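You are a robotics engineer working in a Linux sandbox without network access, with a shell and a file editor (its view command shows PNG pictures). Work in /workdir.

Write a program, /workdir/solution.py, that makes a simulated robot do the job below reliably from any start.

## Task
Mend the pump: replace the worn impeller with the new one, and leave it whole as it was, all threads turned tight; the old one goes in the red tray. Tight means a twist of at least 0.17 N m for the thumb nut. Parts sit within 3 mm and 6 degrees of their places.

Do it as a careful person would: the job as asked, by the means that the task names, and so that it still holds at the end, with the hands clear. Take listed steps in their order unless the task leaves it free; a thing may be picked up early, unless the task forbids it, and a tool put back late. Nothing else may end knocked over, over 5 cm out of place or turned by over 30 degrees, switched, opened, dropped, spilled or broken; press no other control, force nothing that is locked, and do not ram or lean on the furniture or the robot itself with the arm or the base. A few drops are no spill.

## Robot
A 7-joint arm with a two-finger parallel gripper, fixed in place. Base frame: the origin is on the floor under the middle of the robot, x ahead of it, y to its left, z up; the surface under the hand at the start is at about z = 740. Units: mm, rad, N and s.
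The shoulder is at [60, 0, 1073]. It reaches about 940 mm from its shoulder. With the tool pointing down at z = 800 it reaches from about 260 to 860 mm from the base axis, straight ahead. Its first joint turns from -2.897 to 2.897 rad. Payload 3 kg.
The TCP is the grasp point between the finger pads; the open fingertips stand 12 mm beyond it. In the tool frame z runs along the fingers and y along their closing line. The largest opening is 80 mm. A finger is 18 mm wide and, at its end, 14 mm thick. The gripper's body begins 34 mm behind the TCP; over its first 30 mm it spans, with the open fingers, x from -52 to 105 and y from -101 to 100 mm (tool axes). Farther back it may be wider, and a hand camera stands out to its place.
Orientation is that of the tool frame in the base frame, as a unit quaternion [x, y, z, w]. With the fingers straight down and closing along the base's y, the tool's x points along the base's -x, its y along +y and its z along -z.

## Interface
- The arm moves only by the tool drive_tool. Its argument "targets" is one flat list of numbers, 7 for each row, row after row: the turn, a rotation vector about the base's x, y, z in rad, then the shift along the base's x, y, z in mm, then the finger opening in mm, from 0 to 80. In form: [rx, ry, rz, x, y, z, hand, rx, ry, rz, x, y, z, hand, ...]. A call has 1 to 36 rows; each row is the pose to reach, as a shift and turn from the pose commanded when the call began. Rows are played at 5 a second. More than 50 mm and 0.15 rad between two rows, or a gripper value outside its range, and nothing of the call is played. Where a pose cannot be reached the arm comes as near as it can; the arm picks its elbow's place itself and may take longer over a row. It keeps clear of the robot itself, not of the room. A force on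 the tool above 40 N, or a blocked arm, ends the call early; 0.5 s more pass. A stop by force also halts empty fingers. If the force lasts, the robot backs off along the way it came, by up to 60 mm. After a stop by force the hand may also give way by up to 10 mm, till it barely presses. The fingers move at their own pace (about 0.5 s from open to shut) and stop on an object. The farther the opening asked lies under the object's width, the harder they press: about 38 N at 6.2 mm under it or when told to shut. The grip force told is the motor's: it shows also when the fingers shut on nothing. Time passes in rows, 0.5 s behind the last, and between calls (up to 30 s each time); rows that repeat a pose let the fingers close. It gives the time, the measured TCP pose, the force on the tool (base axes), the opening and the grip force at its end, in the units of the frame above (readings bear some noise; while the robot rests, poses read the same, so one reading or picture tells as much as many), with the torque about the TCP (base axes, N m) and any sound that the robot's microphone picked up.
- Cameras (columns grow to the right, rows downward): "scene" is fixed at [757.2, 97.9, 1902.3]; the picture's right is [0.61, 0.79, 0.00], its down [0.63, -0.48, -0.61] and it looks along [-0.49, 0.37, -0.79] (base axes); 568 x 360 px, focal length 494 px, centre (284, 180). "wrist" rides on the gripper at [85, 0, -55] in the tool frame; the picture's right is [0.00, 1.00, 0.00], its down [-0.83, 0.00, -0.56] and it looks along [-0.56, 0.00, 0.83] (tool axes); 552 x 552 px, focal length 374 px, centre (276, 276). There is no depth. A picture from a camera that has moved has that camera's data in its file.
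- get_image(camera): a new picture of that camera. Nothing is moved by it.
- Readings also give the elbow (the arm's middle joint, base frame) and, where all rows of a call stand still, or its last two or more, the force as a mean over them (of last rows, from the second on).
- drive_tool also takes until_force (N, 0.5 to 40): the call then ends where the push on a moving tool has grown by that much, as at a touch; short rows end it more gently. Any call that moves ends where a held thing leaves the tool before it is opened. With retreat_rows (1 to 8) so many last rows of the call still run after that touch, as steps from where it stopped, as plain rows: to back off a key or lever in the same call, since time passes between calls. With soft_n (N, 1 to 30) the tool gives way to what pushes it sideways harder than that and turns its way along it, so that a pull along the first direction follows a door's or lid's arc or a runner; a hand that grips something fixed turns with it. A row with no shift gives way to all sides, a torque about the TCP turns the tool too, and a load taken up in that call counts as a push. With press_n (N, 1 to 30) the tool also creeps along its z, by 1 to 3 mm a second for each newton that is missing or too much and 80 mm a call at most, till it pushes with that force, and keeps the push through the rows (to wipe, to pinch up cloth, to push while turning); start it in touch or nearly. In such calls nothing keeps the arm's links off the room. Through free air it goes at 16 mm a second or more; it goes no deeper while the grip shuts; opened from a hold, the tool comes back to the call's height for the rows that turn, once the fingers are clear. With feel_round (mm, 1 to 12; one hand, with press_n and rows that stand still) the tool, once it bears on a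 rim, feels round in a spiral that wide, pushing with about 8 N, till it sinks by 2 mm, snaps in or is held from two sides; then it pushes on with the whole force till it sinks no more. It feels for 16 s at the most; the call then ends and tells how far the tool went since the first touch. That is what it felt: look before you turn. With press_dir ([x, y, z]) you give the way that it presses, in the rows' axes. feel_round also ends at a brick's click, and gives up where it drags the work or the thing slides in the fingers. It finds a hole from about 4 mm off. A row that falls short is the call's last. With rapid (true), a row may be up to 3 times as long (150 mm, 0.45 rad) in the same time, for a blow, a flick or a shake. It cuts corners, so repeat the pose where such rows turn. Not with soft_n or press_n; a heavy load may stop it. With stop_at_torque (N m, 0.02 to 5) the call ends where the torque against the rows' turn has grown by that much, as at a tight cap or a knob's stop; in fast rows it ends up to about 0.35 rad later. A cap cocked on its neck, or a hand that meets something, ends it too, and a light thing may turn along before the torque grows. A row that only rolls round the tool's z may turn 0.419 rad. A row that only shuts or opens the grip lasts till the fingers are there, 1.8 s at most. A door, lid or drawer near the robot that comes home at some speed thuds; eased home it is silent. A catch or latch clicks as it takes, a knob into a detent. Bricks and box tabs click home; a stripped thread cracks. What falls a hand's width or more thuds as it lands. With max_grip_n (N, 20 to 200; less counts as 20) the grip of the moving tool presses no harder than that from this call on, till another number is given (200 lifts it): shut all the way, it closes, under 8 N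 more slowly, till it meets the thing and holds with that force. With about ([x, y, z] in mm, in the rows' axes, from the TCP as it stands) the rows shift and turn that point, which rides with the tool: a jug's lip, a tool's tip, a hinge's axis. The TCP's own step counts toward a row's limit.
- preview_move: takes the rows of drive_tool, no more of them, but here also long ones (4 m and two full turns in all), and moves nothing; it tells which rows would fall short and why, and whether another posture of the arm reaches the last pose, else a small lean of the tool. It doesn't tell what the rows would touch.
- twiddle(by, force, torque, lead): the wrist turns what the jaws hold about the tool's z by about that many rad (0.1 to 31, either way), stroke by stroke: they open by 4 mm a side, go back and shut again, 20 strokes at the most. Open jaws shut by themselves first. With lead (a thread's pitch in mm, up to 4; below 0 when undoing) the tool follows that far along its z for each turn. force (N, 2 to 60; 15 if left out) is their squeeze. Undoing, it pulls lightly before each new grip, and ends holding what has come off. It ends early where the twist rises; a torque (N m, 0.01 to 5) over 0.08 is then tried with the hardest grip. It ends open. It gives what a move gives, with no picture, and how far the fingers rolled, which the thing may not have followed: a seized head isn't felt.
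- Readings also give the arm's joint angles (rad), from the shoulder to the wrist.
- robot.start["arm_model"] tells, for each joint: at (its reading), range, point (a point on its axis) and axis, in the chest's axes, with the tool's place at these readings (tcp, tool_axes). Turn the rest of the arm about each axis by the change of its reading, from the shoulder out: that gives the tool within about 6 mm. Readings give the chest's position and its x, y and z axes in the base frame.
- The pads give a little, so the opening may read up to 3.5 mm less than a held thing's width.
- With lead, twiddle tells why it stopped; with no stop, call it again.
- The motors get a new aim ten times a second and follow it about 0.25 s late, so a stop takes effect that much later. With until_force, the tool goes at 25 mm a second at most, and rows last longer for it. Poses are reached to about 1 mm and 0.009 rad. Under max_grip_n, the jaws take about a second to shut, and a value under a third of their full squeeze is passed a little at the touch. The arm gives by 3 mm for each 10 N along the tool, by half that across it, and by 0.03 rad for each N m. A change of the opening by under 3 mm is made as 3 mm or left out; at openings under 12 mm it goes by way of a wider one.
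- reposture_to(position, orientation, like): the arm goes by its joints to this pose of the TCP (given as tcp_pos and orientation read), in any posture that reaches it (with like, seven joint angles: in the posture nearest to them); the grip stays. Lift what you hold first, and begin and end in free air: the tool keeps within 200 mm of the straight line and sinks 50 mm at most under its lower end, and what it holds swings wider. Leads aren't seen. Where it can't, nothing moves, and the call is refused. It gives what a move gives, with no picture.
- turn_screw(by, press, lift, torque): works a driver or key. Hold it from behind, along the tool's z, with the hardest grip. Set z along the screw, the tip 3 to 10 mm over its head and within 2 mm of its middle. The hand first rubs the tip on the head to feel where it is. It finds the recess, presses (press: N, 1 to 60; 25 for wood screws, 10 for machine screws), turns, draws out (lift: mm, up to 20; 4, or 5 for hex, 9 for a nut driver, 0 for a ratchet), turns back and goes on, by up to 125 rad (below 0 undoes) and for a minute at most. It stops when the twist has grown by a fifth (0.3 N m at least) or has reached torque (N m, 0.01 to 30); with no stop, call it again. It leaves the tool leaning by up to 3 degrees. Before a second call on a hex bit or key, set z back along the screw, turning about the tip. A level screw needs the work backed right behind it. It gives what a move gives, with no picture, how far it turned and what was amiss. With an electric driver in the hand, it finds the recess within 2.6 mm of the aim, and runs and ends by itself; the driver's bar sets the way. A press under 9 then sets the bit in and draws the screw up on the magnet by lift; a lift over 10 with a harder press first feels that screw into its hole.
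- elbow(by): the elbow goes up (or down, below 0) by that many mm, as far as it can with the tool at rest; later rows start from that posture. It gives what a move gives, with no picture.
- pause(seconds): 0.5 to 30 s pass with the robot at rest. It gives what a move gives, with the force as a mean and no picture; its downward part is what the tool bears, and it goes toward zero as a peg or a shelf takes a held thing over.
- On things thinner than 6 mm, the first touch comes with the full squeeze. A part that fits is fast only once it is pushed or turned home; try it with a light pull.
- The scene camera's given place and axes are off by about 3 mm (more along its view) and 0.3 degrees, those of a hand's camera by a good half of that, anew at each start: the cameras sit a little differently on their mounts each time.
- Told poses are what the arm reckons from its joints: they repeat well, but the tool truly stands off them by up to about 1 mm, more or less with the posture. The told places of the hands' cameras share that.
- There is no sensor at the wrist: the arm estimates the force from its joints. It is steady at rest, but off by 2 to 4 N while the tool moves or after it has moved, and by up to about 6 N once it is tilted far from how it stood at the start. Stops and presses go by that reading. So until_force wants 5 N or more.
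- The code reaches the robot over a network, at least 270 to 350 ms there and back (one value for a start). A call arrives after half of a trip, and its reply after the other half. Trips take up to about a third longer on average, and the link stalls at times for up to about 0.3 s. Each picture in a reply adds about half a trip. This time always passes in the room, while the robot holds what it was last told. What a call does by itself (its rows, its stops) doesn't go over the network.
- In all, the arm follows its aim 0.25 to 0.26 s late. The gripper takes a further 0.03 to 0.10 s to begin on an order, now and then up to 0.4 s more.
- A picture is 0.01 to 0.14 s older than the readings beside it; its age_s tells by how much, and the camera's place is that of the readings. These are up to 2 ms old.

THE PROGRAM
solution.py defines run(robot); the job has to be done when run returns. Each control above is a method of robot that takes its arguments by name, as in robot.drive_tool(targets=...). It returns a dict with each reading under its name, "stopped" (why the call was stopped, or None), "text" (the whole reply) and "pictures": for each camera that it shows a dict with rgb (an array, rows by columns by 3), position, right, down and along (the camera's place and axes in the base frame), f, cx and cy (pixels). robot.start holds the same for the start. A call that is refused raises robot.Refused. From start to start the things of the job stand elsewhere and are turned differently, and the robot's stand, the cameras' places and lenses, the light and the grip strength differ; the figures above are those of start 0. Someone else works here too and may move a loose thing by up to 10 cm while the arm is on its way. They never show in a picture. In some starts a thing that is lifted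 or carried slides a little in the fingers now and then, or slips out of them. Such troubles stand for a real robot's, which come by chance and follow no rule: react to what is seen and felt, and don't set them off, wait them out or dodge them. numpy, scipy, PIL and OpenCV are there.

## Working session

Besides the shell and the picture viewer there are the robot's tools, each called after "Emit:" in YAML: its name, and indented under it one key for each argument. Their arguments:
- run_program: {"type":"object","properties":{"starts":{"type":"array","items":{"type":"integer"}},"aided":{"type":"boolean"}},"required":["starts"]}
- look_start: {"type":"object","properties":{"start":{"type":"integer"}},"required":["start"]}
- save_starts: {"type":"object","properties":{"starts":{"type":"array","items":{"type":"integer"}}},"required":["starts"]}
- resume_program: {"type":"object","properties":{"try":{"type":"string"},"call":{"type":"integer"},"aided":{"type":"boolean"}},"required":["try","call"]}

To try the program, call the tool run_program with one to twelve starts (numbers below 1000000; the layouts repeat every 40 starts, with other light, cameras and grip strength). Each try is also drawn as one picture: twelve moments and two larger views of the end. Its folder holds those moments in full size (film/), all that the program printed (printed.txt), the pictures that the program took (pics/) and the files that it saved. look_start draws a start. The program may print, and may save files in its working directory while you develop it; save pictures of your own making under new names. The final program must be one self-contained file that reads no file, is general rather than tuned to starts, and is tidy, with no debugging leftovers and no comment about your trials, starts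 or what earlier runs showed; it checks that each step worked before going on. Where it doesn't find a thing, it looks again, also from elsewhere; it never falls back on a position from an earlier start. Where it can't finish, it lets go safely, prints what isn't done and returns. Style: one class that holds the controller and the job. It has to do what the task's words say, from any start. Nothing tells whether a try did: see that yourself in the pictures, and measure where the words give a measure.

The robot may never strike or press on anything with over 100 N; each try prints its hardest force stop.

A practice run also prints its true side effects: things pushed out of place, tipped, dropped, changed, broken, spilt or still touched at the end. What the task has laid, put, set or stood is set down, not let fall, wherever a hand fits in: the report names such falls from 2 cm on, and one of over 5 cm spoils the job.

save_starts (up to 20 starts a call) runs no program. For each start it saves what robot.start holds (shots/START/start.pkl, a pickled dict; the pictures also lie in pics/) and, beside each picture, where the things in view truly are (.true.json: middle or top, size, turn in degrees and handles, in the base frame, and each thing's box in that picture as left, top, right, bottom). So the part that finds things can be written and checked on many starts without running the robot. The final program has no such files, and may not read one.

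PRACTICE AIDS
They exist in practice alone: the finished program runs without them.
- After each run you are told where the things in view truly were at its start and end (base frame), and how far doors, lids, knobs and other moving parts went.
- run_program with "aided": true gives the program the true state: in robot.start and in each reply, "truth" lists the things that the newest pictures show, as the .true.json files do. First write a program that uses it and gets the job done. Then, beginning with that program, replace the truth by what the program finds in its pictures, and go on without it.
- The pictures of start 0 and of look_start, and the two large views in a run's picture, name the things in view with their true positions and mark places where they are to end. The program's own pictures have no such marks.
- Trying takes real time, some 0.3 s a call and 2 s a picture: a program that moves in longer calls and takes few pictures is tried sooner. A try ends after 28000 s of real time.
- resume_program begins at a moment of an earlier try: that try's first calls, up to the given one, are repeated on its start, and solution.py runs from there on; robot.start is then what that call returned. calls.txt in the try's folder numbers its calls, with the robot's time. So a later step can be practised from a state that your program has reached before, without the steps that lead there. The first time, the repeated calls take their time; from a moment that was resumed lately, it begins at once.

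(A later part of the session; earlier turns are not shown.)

```bash
cd /workdir && wc -l main.py && sed -n 1,420p main.py
```

```text
1190 main.py
"""Mend the pump: nuts off, housing off, worn impeller into the red tray, new one on, all back and tight.

Poses are 4 x 4 matrices in the base frame (mm, rad). Things are described as tubes and blocks, and
are located by fitting the outlines of these to the edges in the wrist camera's pictures.
"""
import math

import cv2
import numpy as np
from scipy.spatial.transform import Rotation as Rot


# ------------------------------------------------------------------------------------------ geometry

def frame(at=(0, 0, 0), turn=(0, 0, 0)):
    pose = np.eye(4)
    pose[:3, :3] = Rot.from_rotvec(turn).as_matrix()
    pose[:3, 3] = at
    return pose


def inverse(pose):
    back = np.eye(4)
    back[:3, :3] = pose[:3, :3].T
    back[:3, 3] = -pose[:3, :3].T @ pose[:3, 3]
    return back


def moved(pose, points):
    return points @ pose[:3, :3].T + pose[:3, 3]


def raised(pose, height):
    return frame((0, 0, height)) @ pose


def spun(pose, angle):
    """The pose turned about the vertical through its origin."""
    return frame(pose[:3, 3], (0, 0, angle)) @ frame(-pose[:3, 3]) @ pose


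def hand_frame(at, yaw, pitch=0.0):
    """Fingers down and the camera looking towards yaw; a pitch leans the fingertips that way."""
    return frame(at, (0, 0, yaw)) @ frame(turn=(0, math.pi - pitch, 0))


def heading(pose):
    """Direction of a pose's y axis on the floor; for the pump, the way from its outlet to its back."""
    return math.atan2(pose[1, 1], pose[0, 1])


def tilt(pose):
    return math.acos(np.clip(pose[2, 2], -1, 1))


def apart(a, b):
    return math.hypot(*(a[:2, 3] - b[:2, 3]))


def unit(angle):
    return np.array([np.cos(angle), np.sin(angle)])


def wrap(angle):
    return (angle + math.pi) % math.tau - math.pi


# -------------------------------------------------------------------------------------------- shapes

def tube(radius, z0, z1, x=0, bore=0, edges="top bottom sides"):
    half = np.array([radius, radius, (z1 - z0) / 2])
    return dict(pose=frame((x, 0, (z0 + z1) / 2)), half=half, round=True, bore=bore, edges=edges)


def block(x0, x1, y0, y1, z0, z1, edges=""):
    low, high = np.array([x0, y0, z0]), np.array([x1, y1, z1])
    return dict(pose=frame((low + high) / 2), half=(high - low) / 2, round=False, bore=0, edges=edges)


def placed(solids, pose):
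    return [dict(solid, pose=pose @ solid["pose"]) for solid in solids]


def vanes(height, edges):
    return [placed([block(7, 17, -1, 1, 2, height, edges)], frame(turn=(0, 0, k * math.pi / 2)))[0] for k in range(4)]


STUD_X, NECK_TOP, PLATE_TOP, TRAY_FLOOR = 48, 118, 8, 4
MOTOR = [block(-80, 80, -55, 55, 0, PLATE_TOP, "top"),
         block(-50, 50, -53, -31, PLATE_TOP, PLATE_TOP + 0.1, "top"),  # outlet label
         block(-35, 35, -28, 28, 8, 50), block(-25, 25, 20, 50, 8, 48),
         block(-62, 62, -17, 17, 50, 56), tube(34, 50, 56, edges=""),
         tube(28, 56, 62, bore=23, edges="top bottom"),  # seal
         tube(21.5, 56, 68, edges=""),
         tube(3, 56, 111, STUD_X, edges="sides"), tube(3, 56, 111, -STUD_X, edges="sides")]
SHELL = [tube(28, 0, 38), tube(12, 38, 56, bore=9, edges="top sides"),
         tube(8, 12, 38, STUD_X, 3.8), tube(8, 12, 38, -STUD_X, 3.8), block(-42, 42, -3, 3, 16, 36)]
OUTLET = placed([tube(9, 22, 52, bore=6.5, edges="top sides")], frame((12, 0, 20), (math.pi / 2, 0, 0)))
IMPELLER = [tube(18, 0, 2, bore=3.5, edges="top bottom"), tube(7, 2, 25, bore=3.5, edges="top sides")]
BORES = [tube(3.4, 13, 14, edges="top"), tube(4.2, 0, 1, edges="bottom")]
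TRAY = [block(-50, 50, 36, 40, 0, 22), block(-50, 50, -40, -36, 0, 22),
        block(46, 50, -40, 40, 0, 22), block(-50, -46, -40, 40, 0, 22)]

# grip: height of the TCP over the part's foot; width: what the fingers hold there; size: its radius;
# seat: its pose on the pump; free: how far over the seat it is clear of studs and shaft;
# turns: the turn after which it looks the same; twin: a pose in which only the tell looks different;
# blueness: bounds of its colour, counted from that of the board;
# lies: how it may rest when tipped over (degrees of tilt, and which side is down); waist: where to grip it then.
NUT = dict(solids=[tube(12.25, 4, 14, bore=3.4), tube(7, 0, 4, bore=4.2, edges="bottom")], grip=13.5, width=25,
           size=13, free=14, turns=0, twin=frame((0, 0, 18), (math.pi, 0, 0)), tell=BORES,
           blueness=(-3, -0.25), lies=[(90, 0), (180, 0)], waist=9)
WHEEL = dict(grip=27, width=14, size=18, seat=frame((0, 0, 68)), free=18, lies=[(118, 45), (180, 0)], waist=22)
THINGS = {
    "pump": dict(solids=MOTOR, size=100, turns=math.tau),
    "tray": dict(solids=TRAY, size=64),
    "left nut": dict(NUT, seat=frame((-STUD_X, 0, 100))),
    "right nut": dict(NUT, seat=frame((STUD_X, 0, 100))),
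    "housing": dict(solids=SHELL + OUTLET, grip=55, width=24, size=58, seat=frame((0, 0, 62)), free=41,
                    turns=math.tau, twin=frame(turn=(0, 0, math.pi)), tell=OUTLET, blueness=(-0.02, 0.5),
                    lies=[(90, 70), (90, 110), (132, 70), (132, 110), (138, -120), (144, -50), (180, 0)], waist=51),
    "worn impeller": dict(WHEEL, solids=IMPELLER + vanes(8, ""), turns=0, blueness=(-0.5, 0.02)),
    "new impeller": dict(WHEEL, solids=IMPELLER + vanes(12, "top"), turns=math.pi / 2, blueness=(0.04, 0.5)),
}
NUTS = ("left nut", "right nut")
THREAD_LENGTH, THREAD_PITCH = 6.2, 1.0
TIGHT = 0.25  # N m, with a margin over the 0.17 asked for

BOARD_GUESS = 749.0
FINGERTIP = 12
HAND_CORNERS = np.array([(-9, 0, FINGERTIP), (9, 0, FINGERTIP), (-53, 0, -45), (105, 0, -34)])
ARM_SPAN, WRIST_OFFSET, WRIST_HEIGHT = 719.3, 87.8, 207.1
ROLL_RANGE = (-1.85, 3.4)  # hand yaw, counted from the bearing, that the last joint allows
LEANING_ROLL = 1.7  # the yaw at which the wrist can lean the hand farthest
TIPPED = 0.5
STROKE, STROKE_START = 4.8, -1.6
MAST = np.array([-165.0, 170.0])
ROUND_THE_MAST = [[1.52, -0.12, 1.56, 2.62, 0.86, 1.25, 1.5], [2.04, -1.0, 1.05, 2.8, 0.6, 1.45, 1.0],
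                  [2.21, -1.46, 0.3, 2.79, 0.2, 1.88, 0.45], [2.0, -1.3, 0.0, 2.71, -0.04, 1.87, 0.21],
                  [1.3, -0.09, 0.0, 2.15, 0.0, 1.08, 0.0]]

# How far a fit may stray from its guess: shifts along and turns about x, y and z.
ON_FLOOR = (5, 5, 0.3, 0.002, 0.002, 0.1)
ANY_LEVEL = (5, 5, 4, 0.002, 0.002, 0.1)
ON_STUDS = (0.8, 0.8, 4, 0.005, 0.005, 0.05)
IN_HAND = (4, 0.5, 4, 0.02, 0.15, 0.1)
CAMERA_PLAY = (1.2, 1.2, 1.2, 0.003, 0.003, 0.003)
GOOD_MATCH, SURE_MATCH, SEARCH_MATCH = 0.42, 0.62, 0.46


def outline(solid, eye):
    """Points on a solid's edges and their tangents, in its own frame, as seen from the eye."""
    a, b, h = solid["half"]
    lines, points, tangents = [], [np.zeros((0, 3))], [np.zeros((0, 3))]
    for z in [z for z, end in ((h, "top"), (-h, "bottom")) if end in solid["edges"]]:
        if solid["round"]:
            for radius in filter(None, (a, solid["bore"] if (eye[2] - z) * z > 0 else 0)):
                t = np.linspace(0, math.tau, 16 + 4 * int(radius / 2.3), endpoint=False)
                points.append(np.stack([radius * np.cos(t), radius * np.sin(t), 0 * t + z], 1))
                tangents.append(np.stack([-np.sin(t), np.cos(t), 0 * t], 1))
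        else:
            corners = np.array([(a, b, z), (-a, b, z), (-a, -b, z), (a, -b, z)])
            lines += [(corners[i - 1], corners[i]) for i in range(4)]
    distance = math.hypot(eye[0], eye[1])
    if "sides" in solid["edges"] and distance > 1.2 * a:
        for side in (-1, 1):
            rim = a * unit(math.atan2(eye[1], eye[0]) + side * math.acos(a / distance))
            lines.append((np.array([*rim, -h]), np.array([*rim, h])))
    for start, end in lines:
        length = np.linalg.norm(end - start)
        steps = np.arange(1.5, length - 1, 3)[:, None]
        points.append(start + (end - start) * steps / length)
        tangents.append((end - start) / length + 0 * steps)
    return np.vstack(points), np.vstack(tangents)


def hides(solid, points, eye):
    """Which points the solid hides from the eye."""
    half = solid["half"] - 0.25
    if half.min() <= 0:
        return np.zeros(len(points), bool)
    back = inverse(solid["pose"])
    start = moved(back, points)
    ray = moved(back, eye) - start + 1e-9
    t0, t1 = (-half - start) / ray, (half - start) / ray
    enter, leave = np.minimum(t0, t1).max(1), np.maximum(t0, t1).min(1)
    if solid["round"]:
        square = (ray[:, :2] ** 2).sum(1)
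        middle = -(start[:, :2] * ray[:, :2]).sum(1) / square
        span = np.sqrt(np.maximum(middle ** 2 - ((start[:, :2] ** 2).sum(1) - half[0] ** 2) / square, 0))
        enter, leave = np.maximum(enter, middle - span), np.minimum(leave, middle + span)
    return np.maximum(enter, 0) < np.minimum(leave, 1)


def cloud(solids):
    """Points that fill the solids."""
    points = [np.zeros((0, 3))]
    for solid in solids:
        axes = [np.linspace(-half, half, 2 + int(half / 4)) for half in solid["half"]]
        grid = np.stack(np.meshgrid(*axes), -1).reshape(-1, 3)
        if solid["round"]:
            grid[:, :2] /= np.maximum(np.hypot(grid[:, 0], grid[:, 1]) / solid["half"][0], 1)[:, None]
        points.append(moved(solid["pose"], grid))
    return np.vstack(points)


def lowest(pose, points):
    return moved(pose, points)[:, 2].min()


def clearance(tool, opening, points):
    """Least distance between the hand and the points."""
    half = opening / 2
    hand = [block(-9, 9, half, half + 14, -12, 12), block(-9, 9, -half - 14, -half, -12, 12),
            block(-13, 13, -half - 30, half + 30, -34, -12), block(-52, 105, -101, 101, -200, -34)]
    local = moved(inverse(tool), points)
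    return min(np.linalg.norm(np.maximum(abs(local - box["pose"][:3, 3]) - box["half"], 0), axis=1).min(initial=99)
               for box in hand)


# ------------------------------------------------------------------------------------------ pictures

def gradients(rgb):
    """Colour gradients, and the edge field: the doubled edge direction, of length up to 1."""
    smooth = cv2.GaussianBlur(rgb.astype(np.float32), (0, 0), 0.7)
    gx, gy = cv2.Sobel(smooth, -1, 1, 0) / 8, cv2.Sobel(smooth, -1, 0, 1) / 8
    xx, yy, xy = (gx * gx).sum(2), (gy * gy).sum(2), (gx * gy).sum(2)
    grain = (0.03 * smooth.mean(2) + 3) ** 2
    return gx, gy, np.dstack([xx - yy, 2 * xy]) / (xx + yy + grain)[..., None]


def make_view(picture, mount=np.eye(4), blockers=()):
    told = frame(picture["position"])
    told[:3, :3] = Rot.from_matrix(np.array([picture[k] for k in ("right", "down", "along")]).T).as_matrix()
    rgb = np.asarray(picture["rgb"], np.float32)
    gx, gy, field = gradients(rgb)
    light = np.log(cv2.GaussianBlur(rgb, (0, 0), 1.2) + 10)
    return dict(camera=told @ mount, f=picture["f"], centre=np.array([picture["cx"], picture["cy"]]) - 0.5,
                rgb=rgb, gx=gx, gy=gy, field=field, wide=cv2.GaussianBlur(field, (0, 0), 2),
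                hue=light[..., ::2] - light[..., 1:2], blockers=list(blockers))


def pixels(view, points):
    local = moved(inverse(view["camera"]), points)
    return view["centre"] + view["f"] * local[..., :2] / np.maximum(local[..., 2:], 1)


def sample(image, at):
    at = np.array(at, np.float32, ndmin=3)
    return cv2.remap(image, at[..., 0], at[..., 1], cv2.INTER_LINEAR)


def unhidden(view, points, solids):
    seen = np.ones(len(points), bool)
    for solid in solids:
        seen &= ~hides(solid, points, view["camera"][:3, 3])
    return seen


def in_sight(view, points, solids=()):
    at = pixels(view, points)
    inside = (at > 4).all(1) & (at < np.array(view["rgb"].shape[1::-1]) - 5).all(1)
    return inside & unhidden(view, points, [*solids, *view["blockers"]])


def visible_edges(view, solids, others):
    """The edge points that the view shows, their pixels and normals there, and their share of all it could show."""
    points, tangents = [], []
    for solid in solids:
        p, t = outline(solid, moved(inverse(solid["pose"]), view["camera"][:3, 3]))
        points.append(moved(solid["pose"], p))
        tangents.append(t @ solid["pose"][:3, :3].T)
    points, tangents = np.vstack(points), np.vstack(tangents)
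    facing = unhidden(view, points, solids)
    seen = facing & in_sight(view, points, others)
    at = pixels(view, points[seen])
    along = pixels(view, points[seen] + 0.1 * tangents[seen]) - at
    normals = along[:, ::-1] * (-1, 1) / (np.linalg.norm(along, axis=1)[:, None] + 1e-9)
    return points[seen], at, normals, seen.sum() / max(facing.sum(), 1)


def doubled(normal):
    return np.stack([normal[:, 0] ** 2 - normal[:, 1] ** 2, 2 * normal[:, 0] * normal[:, 1]], 1)


def agreement(view, solids, others=(), field="field"):
    """How well the picture's edges follow the outlines: about 0 by chance, 1 at best."""
    _, at, normal, share = visible_edges(view, solids, others)
    if len(at) < 16:
        return 0.0
    return float((sample(view[field], at)[0] * doubled(normal)).sum(1).mean()) * min(1.0, share / 0.55)


def all_round(view, solids, others=(), field="field", shifts=((0, 0),)):
    """The agreement in the direction where it is least, for each shift of the outlines in pixels."""
    _, at, normal, share = visible_edges(view, solids, others)
    if len(at) < 16:
        return np.zeros(len(shifts))
    each = (sample(view[field], at + np.array(shifts)[:, None]) * doubled(normal)).sum(2)
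    weights = (normal @ unit(np.arange(6) * math.pi / 6)) ** 4
    return (each @ weights / (weights.sum(0) + 1)).min(1) * min(1.0, share / 0.8)


def edge_offsets(view, at, normal, reach):
    """Distance along each normal to the likeliest edge, and a weight for it."""
    steps = np.arange(-2 * reach - 0.5, 2 * reach + 0.6, 0.5)
    gx, gy = (sample(view[key], at[:, None] + steps[:, None] * normal[:, None]) for key in ("gx", "gy"))
    nx, ny = normal[:, 0, None, None], normal[:, 1, None, None]
    across, along = np.linalg.norm(gx * nx + gy * ny, axis=2), np.linalg.norm(gy * nx - gx * ny, axis=2)
    before, here, after = across[:, :-2], across[:, 1:-1], across[:, 2:]
    merit = ((here >= before) & (here > after)) * np.maximum(here - along[:, 1:-1], 0) / (here + 12)
    merit = merit * np.exp(-0.5 * (steps[1:-1] / reach) ** 2)
    best = np.arange(len(at)), merit.argmax(1)
    peak = 0.25 * (after - before)[best] / np.maximum((2 * here - before - after)[best], 1e-3)
    return steps[1:-1][best[1]] + np.clip(peak, -0.5, 0.5), merit[best]


def fit(views, solids, guess, play, others=(), pivot=None, camera_play=(1e-6,) * 6):
    """Refine a pose, along and about the pivot's axes, till the outlines lie on the views' edges.

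    Returns the pose, the poorest agreement among the views and a correction of the camera's mount.
    """
    pivot = frame(guess[:3, 3]) if pivot is None else pivot
    sigma, state = np.array([*play, *camera_play], float), np.zeros(12)

    def unpack(x):
        shift, mount = pivot @ frame(x[:3], x[3:6]) @ inverse(pivot), frame(x[6:9], x[9:])
        return shift, mount, [dict(view, camera=view["camera"] @ mount) for view in views]

    for reach in (6, 4, 3, 2, 1.5, 1, 1):
        shift, _, current = unpack(state)
        nudged = [unpack(state + step) for step in np.diag(sigma * 1e-3)]
        rows = []
        for i, view in enumerate(current):
            points, at, normal, _ = visible_edges(view, placed(solids, shift @ guess), others)
            if len(at) < 12:
                return guess, 0.0, np.eye(4)
            points = moved(inverse(shift), points)
            slopes = [((pixels(v[i], moved(s, points)) - at) * normal).sum(1) * 1e3 for s, _, v in nudged]
            rows.append(np.column_stack([*edge_offsets(view, at, normal, reach), *slopes]))
        offset, weight, slope = np.split(np.vstack(rows), (1, 2), axis=1)
        step = np.zeros((12, 1))
        for _ in range(5):
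            trusted = (slope * weight / (1 + ((offset - slope @ step) / (0.5 * reach)) ** 2)).T
            step = np.linalg.solve(trusted @ slope + np.eye(12), trusted @ offset - (state / sigma)[:, None])
        state += step[:, 0] * sigma
    shift, mount, current = unpack(state)
    return shift @ guess, min(agreement(view, placed(solids, shift @ guess), others) for view in current), mount


def floor_grid(centre, level, cell, count):
    steps = (np.arange(count) - count / 2) * cell
    x, y = np.meshgrid(centre[0] + steps, centre[1] + steps)
    return np.dstack([x, y, np.full_like(x, level)])


def gaze(view, level):
    """Where the camera's axis meets that height."""
    eye, along = view["camera"][:3, 3], view["camera"][:3, 2]
    return (eye + along * (level - eye[2]) / along[2])[:2]


def ring_centres(view, solids, level, count=6):
    """Likely places of an upright thing, told by the circles about its axis."""
    cell, size = 1.25, 560
    rings = [(solid["pose"][2, 3] + solid["half"][2], radius) for solid in solids
             if solid["round"] and "top" in solid["edges"] and not solid["pose"][:2, 3].any()
             for radius in (solid["half"][0], solid["bore"]) if radius]
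    total = np.zeros((size, size), np.float32)
    y, x = np.mgrid[-28:29, -28:29]
    for height, radius in rings:
        grid = floor_grid(gaze(view, level), level + height, cell, size)
        field = gradients(sample(view["rgb"], pixels(view, grid)))[2]
        ring = np.exp(-0.5 * (np.hypot(x, y) - radius / cell) ** 2 / 0.8 ** 2)
        for k, wave in enumerate((np.cos, np.sin)):
            total += cv2.filter2D(field[..., k], -1, ring * wave(2 * np.arctan2(y, x)) / ring.sum())
    peaks = total == cv2.dilate(total, np.ones((15, 15)))
    return [np.array([*p[:2], level]) for p in grid[peaks][np.argsort(-total[peaks])[:count]]]


def clutter(view, level, size, hidden):
    """Places where edges of all directions crowd within that size, the most crowded first."""
    grid = floor_grid(gaze(view, level), level + size / 2, 2, 350)
    seen = in_sight(view, grid.reshape(-1, 3), hidden).reshape(grid.shape[:2]).astype(np.uint8)
    field = gradients(sample(view["rgb"], pixels(view, grid)))[2] * cv2.erode(seen, np.ones((7, 7)))[..., None]
    spread = cv2.GaussianBlur(np.dstack([field, np.linalg.norm(field, axis=2)]), (0, 0), 0.35 * size)
    crowd = spread[..., 2] - np.linalg.norm(spread[..., :2], axis=2)
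    peaks = (crowd == cv2.dilate(crowd, np.ones((size, size)))) & (crowd > 0.02)
    return grid[peaks][np.argsort(-crowd[peaks])]


def lying_poses(view, thing, centre, level):
    """Poses in which a tipped part may lie near a place, each with its agreement."""
    points, eye = cloud(thing["solids"]), view["camera"][:3, 3]
    steps = floor_grid((0, 0), 0, 0.9 + thing["size"] / 60, 40).reshape(-1, 3)
    for tipped, side in np.radians(thing["lies"]):
        rest = frame(turn=(0, tipped, 0)) @ frame(turn=(0, 0, -side))
        middle = moved(rest, points).mean(0)
        at = eye + (centre - eye) * (level + middle[2] - lowest(rest, points) - eye[2]) / (centre[2] - eye[2])
        shifts = pixels(view, at + steps) - pixels(view, at)
        poses = [frame(at, (0, 0, yaw)) @ frame(-middle) @ rest for yaw in np.arange(40) * math.pi / 20]
        scores = np.array([all_round(view, placed(thing["solids"], pose), (), "wide", shifts) for pose in poses])
        best = scores.max(1)
        peaks = np.flatnonzero((best >= np.roll(best, 1)) & (best > np.roll(best, -1)))
        for i in peaks[np.argsort(-best[peaks])[:3]]:
            yield best[i], frame(steps[scores[i].argmax()]) @ poses[i]


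def red_rectangle(view, level):
    """Pose of the tray, if the view shows all of it."""
    grid = floor_grid(gaze(view, level), level + 11, 2, 400)
    red = sample(view["hue"], pixels(view, grid))[..., 0] > 0.5
    red = cv2.morphologyEx(red.astype(np.uint8), cv2.MORPH_CLOSE, np.ones((3, 3)))
    for contour in cv2.findContours(red, cv2.RETR_EXTERNAL, cv2.CHAIN_APPROX_NONE)[0]:
        rim = grid[contour[:, 0, 1], contour[:, 0, 0]]
        centre, (length, width), degrees = cv2.minAreaRect(rim[:, :2].astype(np.float32))
        if 88 < max(length, width) < 135 and 68 < min(length, width) < 115 and in_sight(view, rim).mean() > 0.9:
            return frame((*centre, level), (0, 0, math.radians(degrees + 90 * (width > length))))
    return None
```

```bash
cd /workdir && sed -n 420,800p main.py
```

```text
# --------------------------------------------------------------------------------------------- robot

class PumpRepair:
    """Controller and job. A step that meets trouble raises RuntimeError and is begun anew."""

    def __init__(self, robot):
        self.robot = robot
        self.reading = robot.start
        self.tool = self.measured_tool()
        self.opening = 80.0
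        self.shoulder = np.add(robot.start["chest position"], robot.start["arm_model"]["point"][1])
        self.mount = np.eye(4)
        self.board = BOARD_GUESS
        self.wood = None  # hue of the board
        self.room = None  # points of the board, and how far each is from anything but bare wood
        self.loose = {}  # poses of the things that stand by themselves
        self.fitted = {name: THINGS[name]["seat"] for name in (*NUTS, "housing", "worn impeller")}
        self.held, self.grasp = None, None  # the part in the fingers and its pose in the tool frame
        self.handled = set()  # parts that the hand has been at, and so may have tipped over
        self.doubtful = set()  # parts that have to be looked for anew
        self.pump_shift = np.zeros(2)

    # ---- the arm

    def measured_tool(self):
        return frame(self.reading["tcp_pos"], Rot.from_quat(self.reading["orientation"]).as_rotvec())

    def settle(self):
        self.reading = self.robot.pause(seconds=0.5)
        self.tool = self.measured_tool()

    def bearing(self, at):
        return math.atan2(at[1] - self.shoulder[1], at[0] - self.shoulder[0])

    def radius(self, at):
        return np.hypot(at[0] - self.shoulder[0], at[1] - self.shoulder[1])

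    def spare_reach(self, tool):
        way = tool[:3, 3] - WRIST_HEIGHT * tool[:3, 2] - self.shoulder
        return ARM_SPAN - math.hypot(np.linalg.norm(np.cross(way, tool[:3, 2])) - WRIST_OFFSET, way @ tool[:3, 2])

    def split(self, tool):
        """A tool pose as position, lean and yaw, the yaw unwrapped into the wrist's range."""
        lean = np.cross((0, 0, -1), tool[:3, 2])
        lean *= math.atan2(np.linalg.norm(lean), -tool[2, 2]) / (np.linalg.norm(lean) + 1e-12)
        middle = self.bearing(tool[:3, 3]) + np.mean(ROLL_RANGE)
        return np.array([*tool[:3, 3], *lean, middle + wrap(heading(frame(turn=-lean) @ tool) - math.pi / 2 - middle)])

    def drive(self, rows, end, **options):
        """Play rows that lead to the pose end. Returns whether the touch that was asked for stopped them."""
        self.reading = self.robot.drive_tool(targets=[float(v) for row in rows for v in row], **options)
        self.opening = rows[-1][6]
        stopped = self.reading["stopped"] or ("a pose was out of reach" if "out of reach" in self.reading["text"] else "")
        self.tool = self.measured_tool() if stopped else end
        if stopped and "as much as was asked" not in stopped:
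            raise RuntimeError(stopped)
        return bool(stopped)

    def move(self, goal, opening=None, pace=45, **options):
        """Go straight to a tool pose, by at most pace mm a row. Returns whether a touch ended the move."""
        start, change = self.split(self.tool), self.split(goal) - self.split(self.tool)
        turn = abs(change[6]) + np.linalg.norm(change[3:6])
        eased = self.held and not options
        count = math.ceil(max(0.1, np.linalg.norm(change[:3]) / pace, turn / 0.13) * (math.pi / 2 if eased else 1))
        shares = np.arange(1, count + 1)[:, None] / count
        shares = (1 - np.cos(math.pi * shares)) / 2 if eased else shares
        way = [frame(s[:3], s[3:6]) @ hand_frame((0, 0, 0), s[6]) for s in start + change * shares]
        for first in range(0, count, 22):
            part = way[first:first + 22]
            rows = [[*Rot.from_matrix(pose[:3, :3] @ self.tool[:3, :3].T).as_rotvec(), *(pose - self.tool)[:3, 3],
                     self.opening if opening is None else opening] for pose in part]
            if self.drive(rows, part[-1], **options):
                return True
        return False

    def set_fingers(self, opening, **options):
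        self.drive([[0] * 6 + [opening]] * 2, self.tool, **options)

    def safe_height(self):
        """Height of the TCP at which the hand and what it holds pass over everything."""
        hanging = THINGS[self.held]["grip"] + 5 if self.held else 14
        return self.board + NECK_TOP + 12 + hanging

    def rise(self):
        if self.tool[2, 3] < self.safe_height() - 1:
            self.move(raised(self.tool, self.safe_height() - self.tool[2, 3]))

    def travel(self, goal, opening=None):
        """Go to a tool pose over the top of everything."""
        change = self.split(goal) - self.split(self.tool)
        if math.hypot(*change[:2]) > 6 or abs(change[3:]).sum() > 0.1:
            self.rise()
            if goal[2, 3] < self.safe_height() - 1:
                self.move(raised(goal, self.safe_height() - goal[2, 3]), opening)
        self.move(goal, opening)

    def arm_at(self, angles):
        """Tool pose, joint points and joint axes at these joint angles."""
        start = self.robot.start
        model, pose, points, axes = start["arm_model"], frame(start["chest position"]), [], []
        for point, axis, change in zip(model["point"], model["axis"], np.subtract(angles, model["at"])):
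            points.append(moved(pose, np.array(point)))
            axes.append(pose[:3, :3] @ axis)
            pose = pose @ frame(point, np.array(axis) / np.linalg.norm(axis) * change) @ frame(np.negative(point))
        return pose @ frame(model["tcp"], Rot.from_quat(start["orientation"]).as_rotvec()), points, axes

    def reposture(self, tool, like):
        self.reading = self.robot.reposture_to(position=tool[:3, 3].tolist(), like=[float(v) for v in like],
                                               orientation=Rot.from_matrix(tool[:3, :3]).as_quat().tolist())
        self.tool = self.measured_tool()
        if self.reading["stopped"]:
            raise RuntimeError(self.reading["stopped"])

    def unfold(self, bearing):
        """Take the working posture, first drawing the forearm out from behind the mast if it is there."""
        _, points, axes = self.arm_at(self.reading["joint angles"])
        along, beside = ((MAST - points[4][:2]) @ axis[:2] / np.linalg.norm(axis[:2]) for axis in axes[4:6])
        if beside < 70 and -250 < along < 0:
            for angles in ROUND_THE_MAST:
                self.reposture(self.arm_at(angles)[0], angles)
        self.reposture(self.lookout(self.shoulder[:2] + 670 * unit(bearing)), [bearing, -0.09, 0, 2.15, 0, 1.08, 0])

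    def straighten(self):
        """Bring the elbow back over the arm, if leaning the hand has swung it aside."""
        if abs(self.reading["joint angles"][2]) > 0.7:
            self.move(raised(self.tool, self.safe_height() + 60 - self.tool[2, 3]))
            self.unfold(self.bearing(self.tool[:3, 3]))

    def lookout(self, at):
        """A high tool pose from which the camera overlooks that place."""
        bearing = self.bearing(at)
        out = np.clip(self.radius(at) - 150, 380, 660)
        return hand_frame((*(self.shoulder[:2] + out * unit(bearing)), self.board + 330), bearing)

    def best_hand(self, options, opening, ignore):
        """Of (tool pose, cost) pairs, the cheapest that is in reach and keeps the hand clear of things."""
        points = cloud(self.surroundings(ignore))
        rated = []
        for tool, cost in options:
            yaw = self.split(tool)[6]
            roll = yaw - self.bearing(tool[:3, 3])
            if apart(tool, self.tool) < 15:
                cost += 2 * abs(yaw - self.split(self.tool)[6])
            spare = min(self.spare_reach(tool), self.spare_reach(raised(tool, self.board + 185 - tool[2, 3])))
            if ROLL_RANGE[0] <= roll <= ROLL_RANGE[1] and spare > 2:
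                rated.append((cost + 0.5 * max(0, 8 - spare), tool))
        best, best_cost = None, math.inf
        for cost, tool in sorted(rated, key=lambda option: option[0]):
            if cost < best_cost:
                room = clearance(tool, opening, points)
                cost += 0.25 * max(0, 14 - room) + 100 * (room < 1)
                if cost < best_cost:
                    best, best_cost = tool, cost
        if best_cost >= 100:
            raise RuntimeError(f"the hand has no way to the {ignore}")
        return best

    # ---- seeing

    def place_of(self, name):
        if name == self.held:
            return self.tool @ self.grasp
        return self.loose["pump"] @ self.fitted[name] if name in self.fitted else self.loose[name]

    def height_of(self, name):
        """How far a part on the pump stands over its seat."""
        return self.fitted[name][2, 3] - THINGS[name]["seat"][2, 3]

    def shape(self, name):
        """A thing's solids; the pump's include the parts on it that show."""
        solids = list(THINGS[name]["solids"])
        if name == "pump":
            for part in self.fitted:
                if "impeller" not in part or "housing" not in self.fitted:
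                    solids += placed(THINGS[part]["solids"], raised(THINGS[part]["seat"], self.height_of(part)))
        return solids

    def surroundings(self, name):
        """The solids of all known things but the one named."""
        names = [*self.loose] + ([] if name == "pump" else [*self.fitted])
        return [solid for other in names if other != name
                for solid in placed(THINGS[other]["solids"], self.place_of(other))]

    def look(self):
        self.settle()
        picture = self.robot.get_image(camera="wrist")["pictures"]["wrist"]
        half = self.reading["width"] / 2 + 0.5
        fingers = [block(-10, 10, half, half + 70, -80, 13), block(-10, 10, -half - 70, -half, -80, 13)]
        return make_view(picture, self.mount, placed(fingers, self.tool))

    def screens(self, name):
        """What may hide the thing named."""
        carried = placed(THINGS[self.held]["solids"], self.place_of(self.held)) if self.held else []
        return self.surroundings(name) + carried

    def right_colour(self, view, name, pose):
        if "blueness" not in THINGS[name]:
            return True
        points, (low, high) = moved(pose, cloud(THINGS[name]["solids"])), THINGS[name]["blueness"]
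        points = points[in_sight(view, points, self.screens(name))]
        return len(points) and low < np.median(sample(view["hue"], pixels(view, points))[0, :, 1]) - self.wood[1] < high

    def match(self, views, name, guess, play):
        """The thing's pose near a guess and how well it agrees; (None, 0) if it isn't there."""
        thing, solids, screens, least = THINGS[name], self.shape(name), self.screens(name), GOOD_MATCH
        if abs(guess[2, 2]) < math.cos(TIPPED):
            play, least = (*play[:3], 0.1, 0.1, 0.1), GOOD_MATCH - 0.1
        pose, score, _ = fit(views, solids, guess, play, screens)
        if "twin" in thing and score > least / 2:
            def merit(result):
                tell, body = placed(thing["tell"], result[0]), placed(solids, result[0])
                return 2 * result[1] + np.mean([agreement(view, tell, body) for view in views])
            pose, score = max((pose, score), fit(views, solids, pose @ thing["twin"], play, screens)[:2], key=merit)
        seen = score > least and (play is ON_STUDS or self.right_colour(views[-1], name, pose))
        return (pose, score) if seen else (None, 0)

    def hints(self, view, name):
        """Places in reach where a part may lie if it has tipped over."""
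        places = clutter(view, self.board, THINGS[name]["size"], self.screens(name)) if name in self.handled else []
        return [at for at in places if self.radius(at) < 880][:3]

    def guesses(self, view, name):
        """Poses in which the view may show a thing, the upright ones first."""
        thing, solids = THINGS[name], self.shape(name)
        for centre in ring_centres(view, solids, self.board):
            turned = [frame(centre, (0, 0, yaw)) for yaw in np.arange(0, thing["turns"] + 0.01, 0.09)]
            yield max(turned, key=lambda pose: agreement(view, placed(solids, pose), field="wide"))
        lying = [result for at in self.hints(view, name) for result in lying_poses(view, thing, at, self.board)]
        yield from (pose for _, pose in sorted(lying, key=lambda result: -result[0])[:8])

    def search(self, view, name, best=None):
        """The pose of a thing that rests anywhere in the view, if one suits better than the best so far."""
        def merit(pose):
            return all_round(view, placed(self.shape(name), pose), self.screens(name))[0]

        points = cloud(THINGS[name]["solids"])
        others = [pose for other, pose in self.loose.items() if other not in (name, "tray")]
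        to_beat = SEARCH_MATCH if best is None else max(SEARCH_MATCH, merit(best))
        for guess in self.guesses(view, name):
            pose = self.match([view], name, guess, ANY_LEVEL)[0]
            if (pose is not None and abs(lowest(pose, points) - self.board) < 15 and self.radius(pose[:2, 3]) < 900
                    and all(apart(pose, other) > 15 for other in others) and merit(pose) > to_beat):
                best, to_beat = pose, merit(pose)
                if to_beat > SURE_MATCH:
                    break
        return best

    def spot(self, view, name, afresh=False):
        """Note where a loose thing is, if the view shows it."""
        if name == "tray":
            pose = red_rectangle(view, self.board)
        else:
            known = name in self.loose and not afresh
            pose, score = self.match([view], name, self.loose[name], ON_FLOOR) if known else (None, 0)
            if pose is None or (name in self.handled and score < SURE_MATCH):
                pose = self.search(view, name, pose)
        if pose is not None:
            self.loose[name] = pose
        return pose is not None

    def hunt(self, name, around):
        """Look for a loose thing from high up, ever farther from a place, and more closely at what might be it."""
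        bearing, radius = self.bearing(around), self.radius(around)
        for turn, out in ((0, 0), (-0.35, 0), (0.35, 0), (0, -170), (0, 130), (-0.7, 0), (0.7, 0), (-1.1, 0), (1.1, 0)):
            if not -1.2 < bearing + turn < 2.0:
                continue
            self.travel(self.lookout(self.shoulder[:2] + (radius + out) * unit(bearing + turn)))
            view = self.look()
            if self.spot(view, name, afresh=True):
                return
            for at in self.hints(view, name):
                over = self.shoulder[:2] + np.clip(self.radius(at), 380, 770) * unit(self.bearing(at))
                for roll in (0.3, 2.3, -1.5):
                    self.travel(hand_frame((*over, self.safe_height() + 10), self.bearing(at) + roll))
                    if self.spot(self.look(), name, afresh=True):
                        return
        raise RuntimeError(f"the {name} is nowhere to be seen")

    def hover(self, name, aim, opening=None):
        """Go to the tool pose aim(), which depends on a loose thing's place, and see that thing from there."""
        for _ in range(5):
            self.travel(aim(), opening)
            before, view = self.loose[name], self.look()
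            if self.held:
                self.check_grasp(view)
            if not self.spot(view, name):
                self.hunt(name, before[:2, 3])
            elif apart(before, self.loose[name]) < 6:
                return view
        raise RuntimeError(f"the {name} doesn't show in one place")

    def check_grasp(self, view):
        """Measure how the held part sits in the fingers."""
        thing = THINGS[self.held]
        if self.reading["width"] < thing["width"] - 6:
            raise RuntimeError(f"the {self.held} isn't in the fingers")
        solids = thing["solids"]
        pose, score, _ = fit([view], solids, self.tool @ self.grasp, IN_HAND, pivot=self.tool)
        if score < GOOD_MATCH + 0.1:
            guesses = [self.tool @ frame((x, 0, z), (0, pitch, 0)) @ self.grasp
                       for x in range(-6, 7, 2) for z in range(-4, 13, 2) for pitch in np.arange(-4, 5) * 0.1]
            guesses.sort(key=lambda guess: -agreement(view, placed(solids, guess), field="wide"))
            fits = [fit([view], solids, guess, IN_HAND, pivot=self.tool)[:2] for guess in guesses[:6]]
            pose, score = max([(pose, score), *fits], key=lambda result: result[1])
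        if score < GOOD_MATCH - 0.1:
            raise RuntimeError(f"can't see how the {self.held} sits in the fingers")
        self.grasp = inverse(self.tool) @ pose

    def see_on_pump(self, view, name, height):
        """Note how a part sits on the pump, near a height over its seat, if the view shows it there."""
        seat = self.loose["pump"] @ THINGS[name]["seat"]
        pose = self.match([view], name, raised(seat, height), ON_STUDS)[0]
        if pose is None or apart(pose, seat) > 3 or tilt(pose) > 0.1 or pose[:3, 1] @ seat[:3, 1] < 0:
            return False
        self.loose.pop(name, None)
        self.fitted[name] = inverse(self.loose["pump"]) @ pose
        return True

    def find_on_pump(self, name, height):
        """How far a part stands over its seat. If it shows there from no side, it counts as loose."""
        x, _, z = THINGS[name]["seat"][:3, 3]
        for turn in (0, 0.9, -0.9):
            view = self.hover("pump", lambda: self.over_pump(x, z + THINGS[name]["grip"] + 38, turn), 36)
            if self.see_on_pump(view, name, height):
                return self.height_of(name)
        self.loose[name] = self.place_of(name)
        self.fitted.pop(name, None)
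        self.doubtful.add(name)
        raise RuntimeError(f"the {name} doesn't show in its place")

    def over_pump(self, x, height, turn=0.0):
        """Tool pose over a point of the pump's stud line, facing the pump's front."""
        pump = self.loose["pump"]
        at = moved(pump, np.array([x, 0, height]))
        yaw = self.bearing(at) + np.clip(wrap(heading(pump) + turn - self.bearing(at)), *ROLL_RANGE)
        return hand_frame(at, yaw)

    # ---- surveying

    def first_bearing(self):
        """Bearing of the brass and the yellow labels in the scene camera's picture."""
        view = make_view(self.robot.start["pictures"]["scene"])
        grid = floor_grid(self.shoulder, self.board + 30, 5, 360)
        hue = sample(view["hue"], pixels(view, grid))
        yellow = grid[(hue[..., 1] < -0.55) & (abs(hue[..., 0] - 0.15) < 0.25)]
        bearings = [self.bearing(at) for at in yellow if 480 < self.radius(at) < 880]
        bearings = [bearing for bearing in bearings if -1.1 < bearing < 1.9]
        return max(bearings, key=lambda b: np.sum(abs(np.subtract(bearings, b)) < 0.1), default=0.4)

    def find_pump(self):
        """Find the pump, and with it as a gauge the board's height and how the camera sits on the hand."""
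        if "pump" not in self.loose:
            self.unfold(self.first_bearing())
            if not self.spot(self.look(), "pump"):
                self.hunt("pump", self.shoulder[:2] + 670 * unit(self.bearing(self.tool[:3, 3])))
        views = [self.hover("pump", lambda: self.lookout(self.loose["pump"][:2, 3]))]
        pump = self.loose["pump"]
        bearing = self.bearing(pump[:2, 3])
        at = self.shoulder[:2] + min(self.radius(pump[:2, 3]), 770) * unit(bearing)
        for turn in (1.5, 0, -1.5):
            self.travel(hand_frame((*at, pump[2, 3] + 185), bearing + turn))
            views.append(self.look())
        pump, score, mount = fit(views, self.shape("pump"), pump, ANY_LEVEL, camera_play=CAMERA_PLAY)
        if score < GOOD_MATCH:
            raise RuntimeError("the views of the pump don't agree")
        self.mount, self.board = self.mount @ mount, pump[2, 3]
        self.loose["pump"] = frame(pump[:3, 3], (0, 0, heading(pump) - math.pi / 2))
        ring = np.array([[*(radius * unit(0.1 * k)), 0] for radius in (110, 125, 140) for k in range(63)])
        self.wood = np.median(sample(views[0]["hue"], pixels(views[0], moved(pump, ring)))[0], axis=0)
        error = self.feel_neck()
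        self.mount = self.mount @ frame(error * views[-1]["camera"][2, :3])
        self.board, self.loose["pump"] = self.board + error, raised(self.loose["pump"], error)

    def feel_neck(self):
        """How much higher the pump's neck is to the touch than it looks."""
        seen = self.over_pump(0, NECK_TOP + FINGERTIP)
        self.travel(raised(seen, 9), 12)
        if not self.move(raised(seen, -7), pace=2, until_force=5):
            raise RuntimeError("the pump isn't felt where it shows")
        error = self.tool[2, 3] - seen[2, 3]
```

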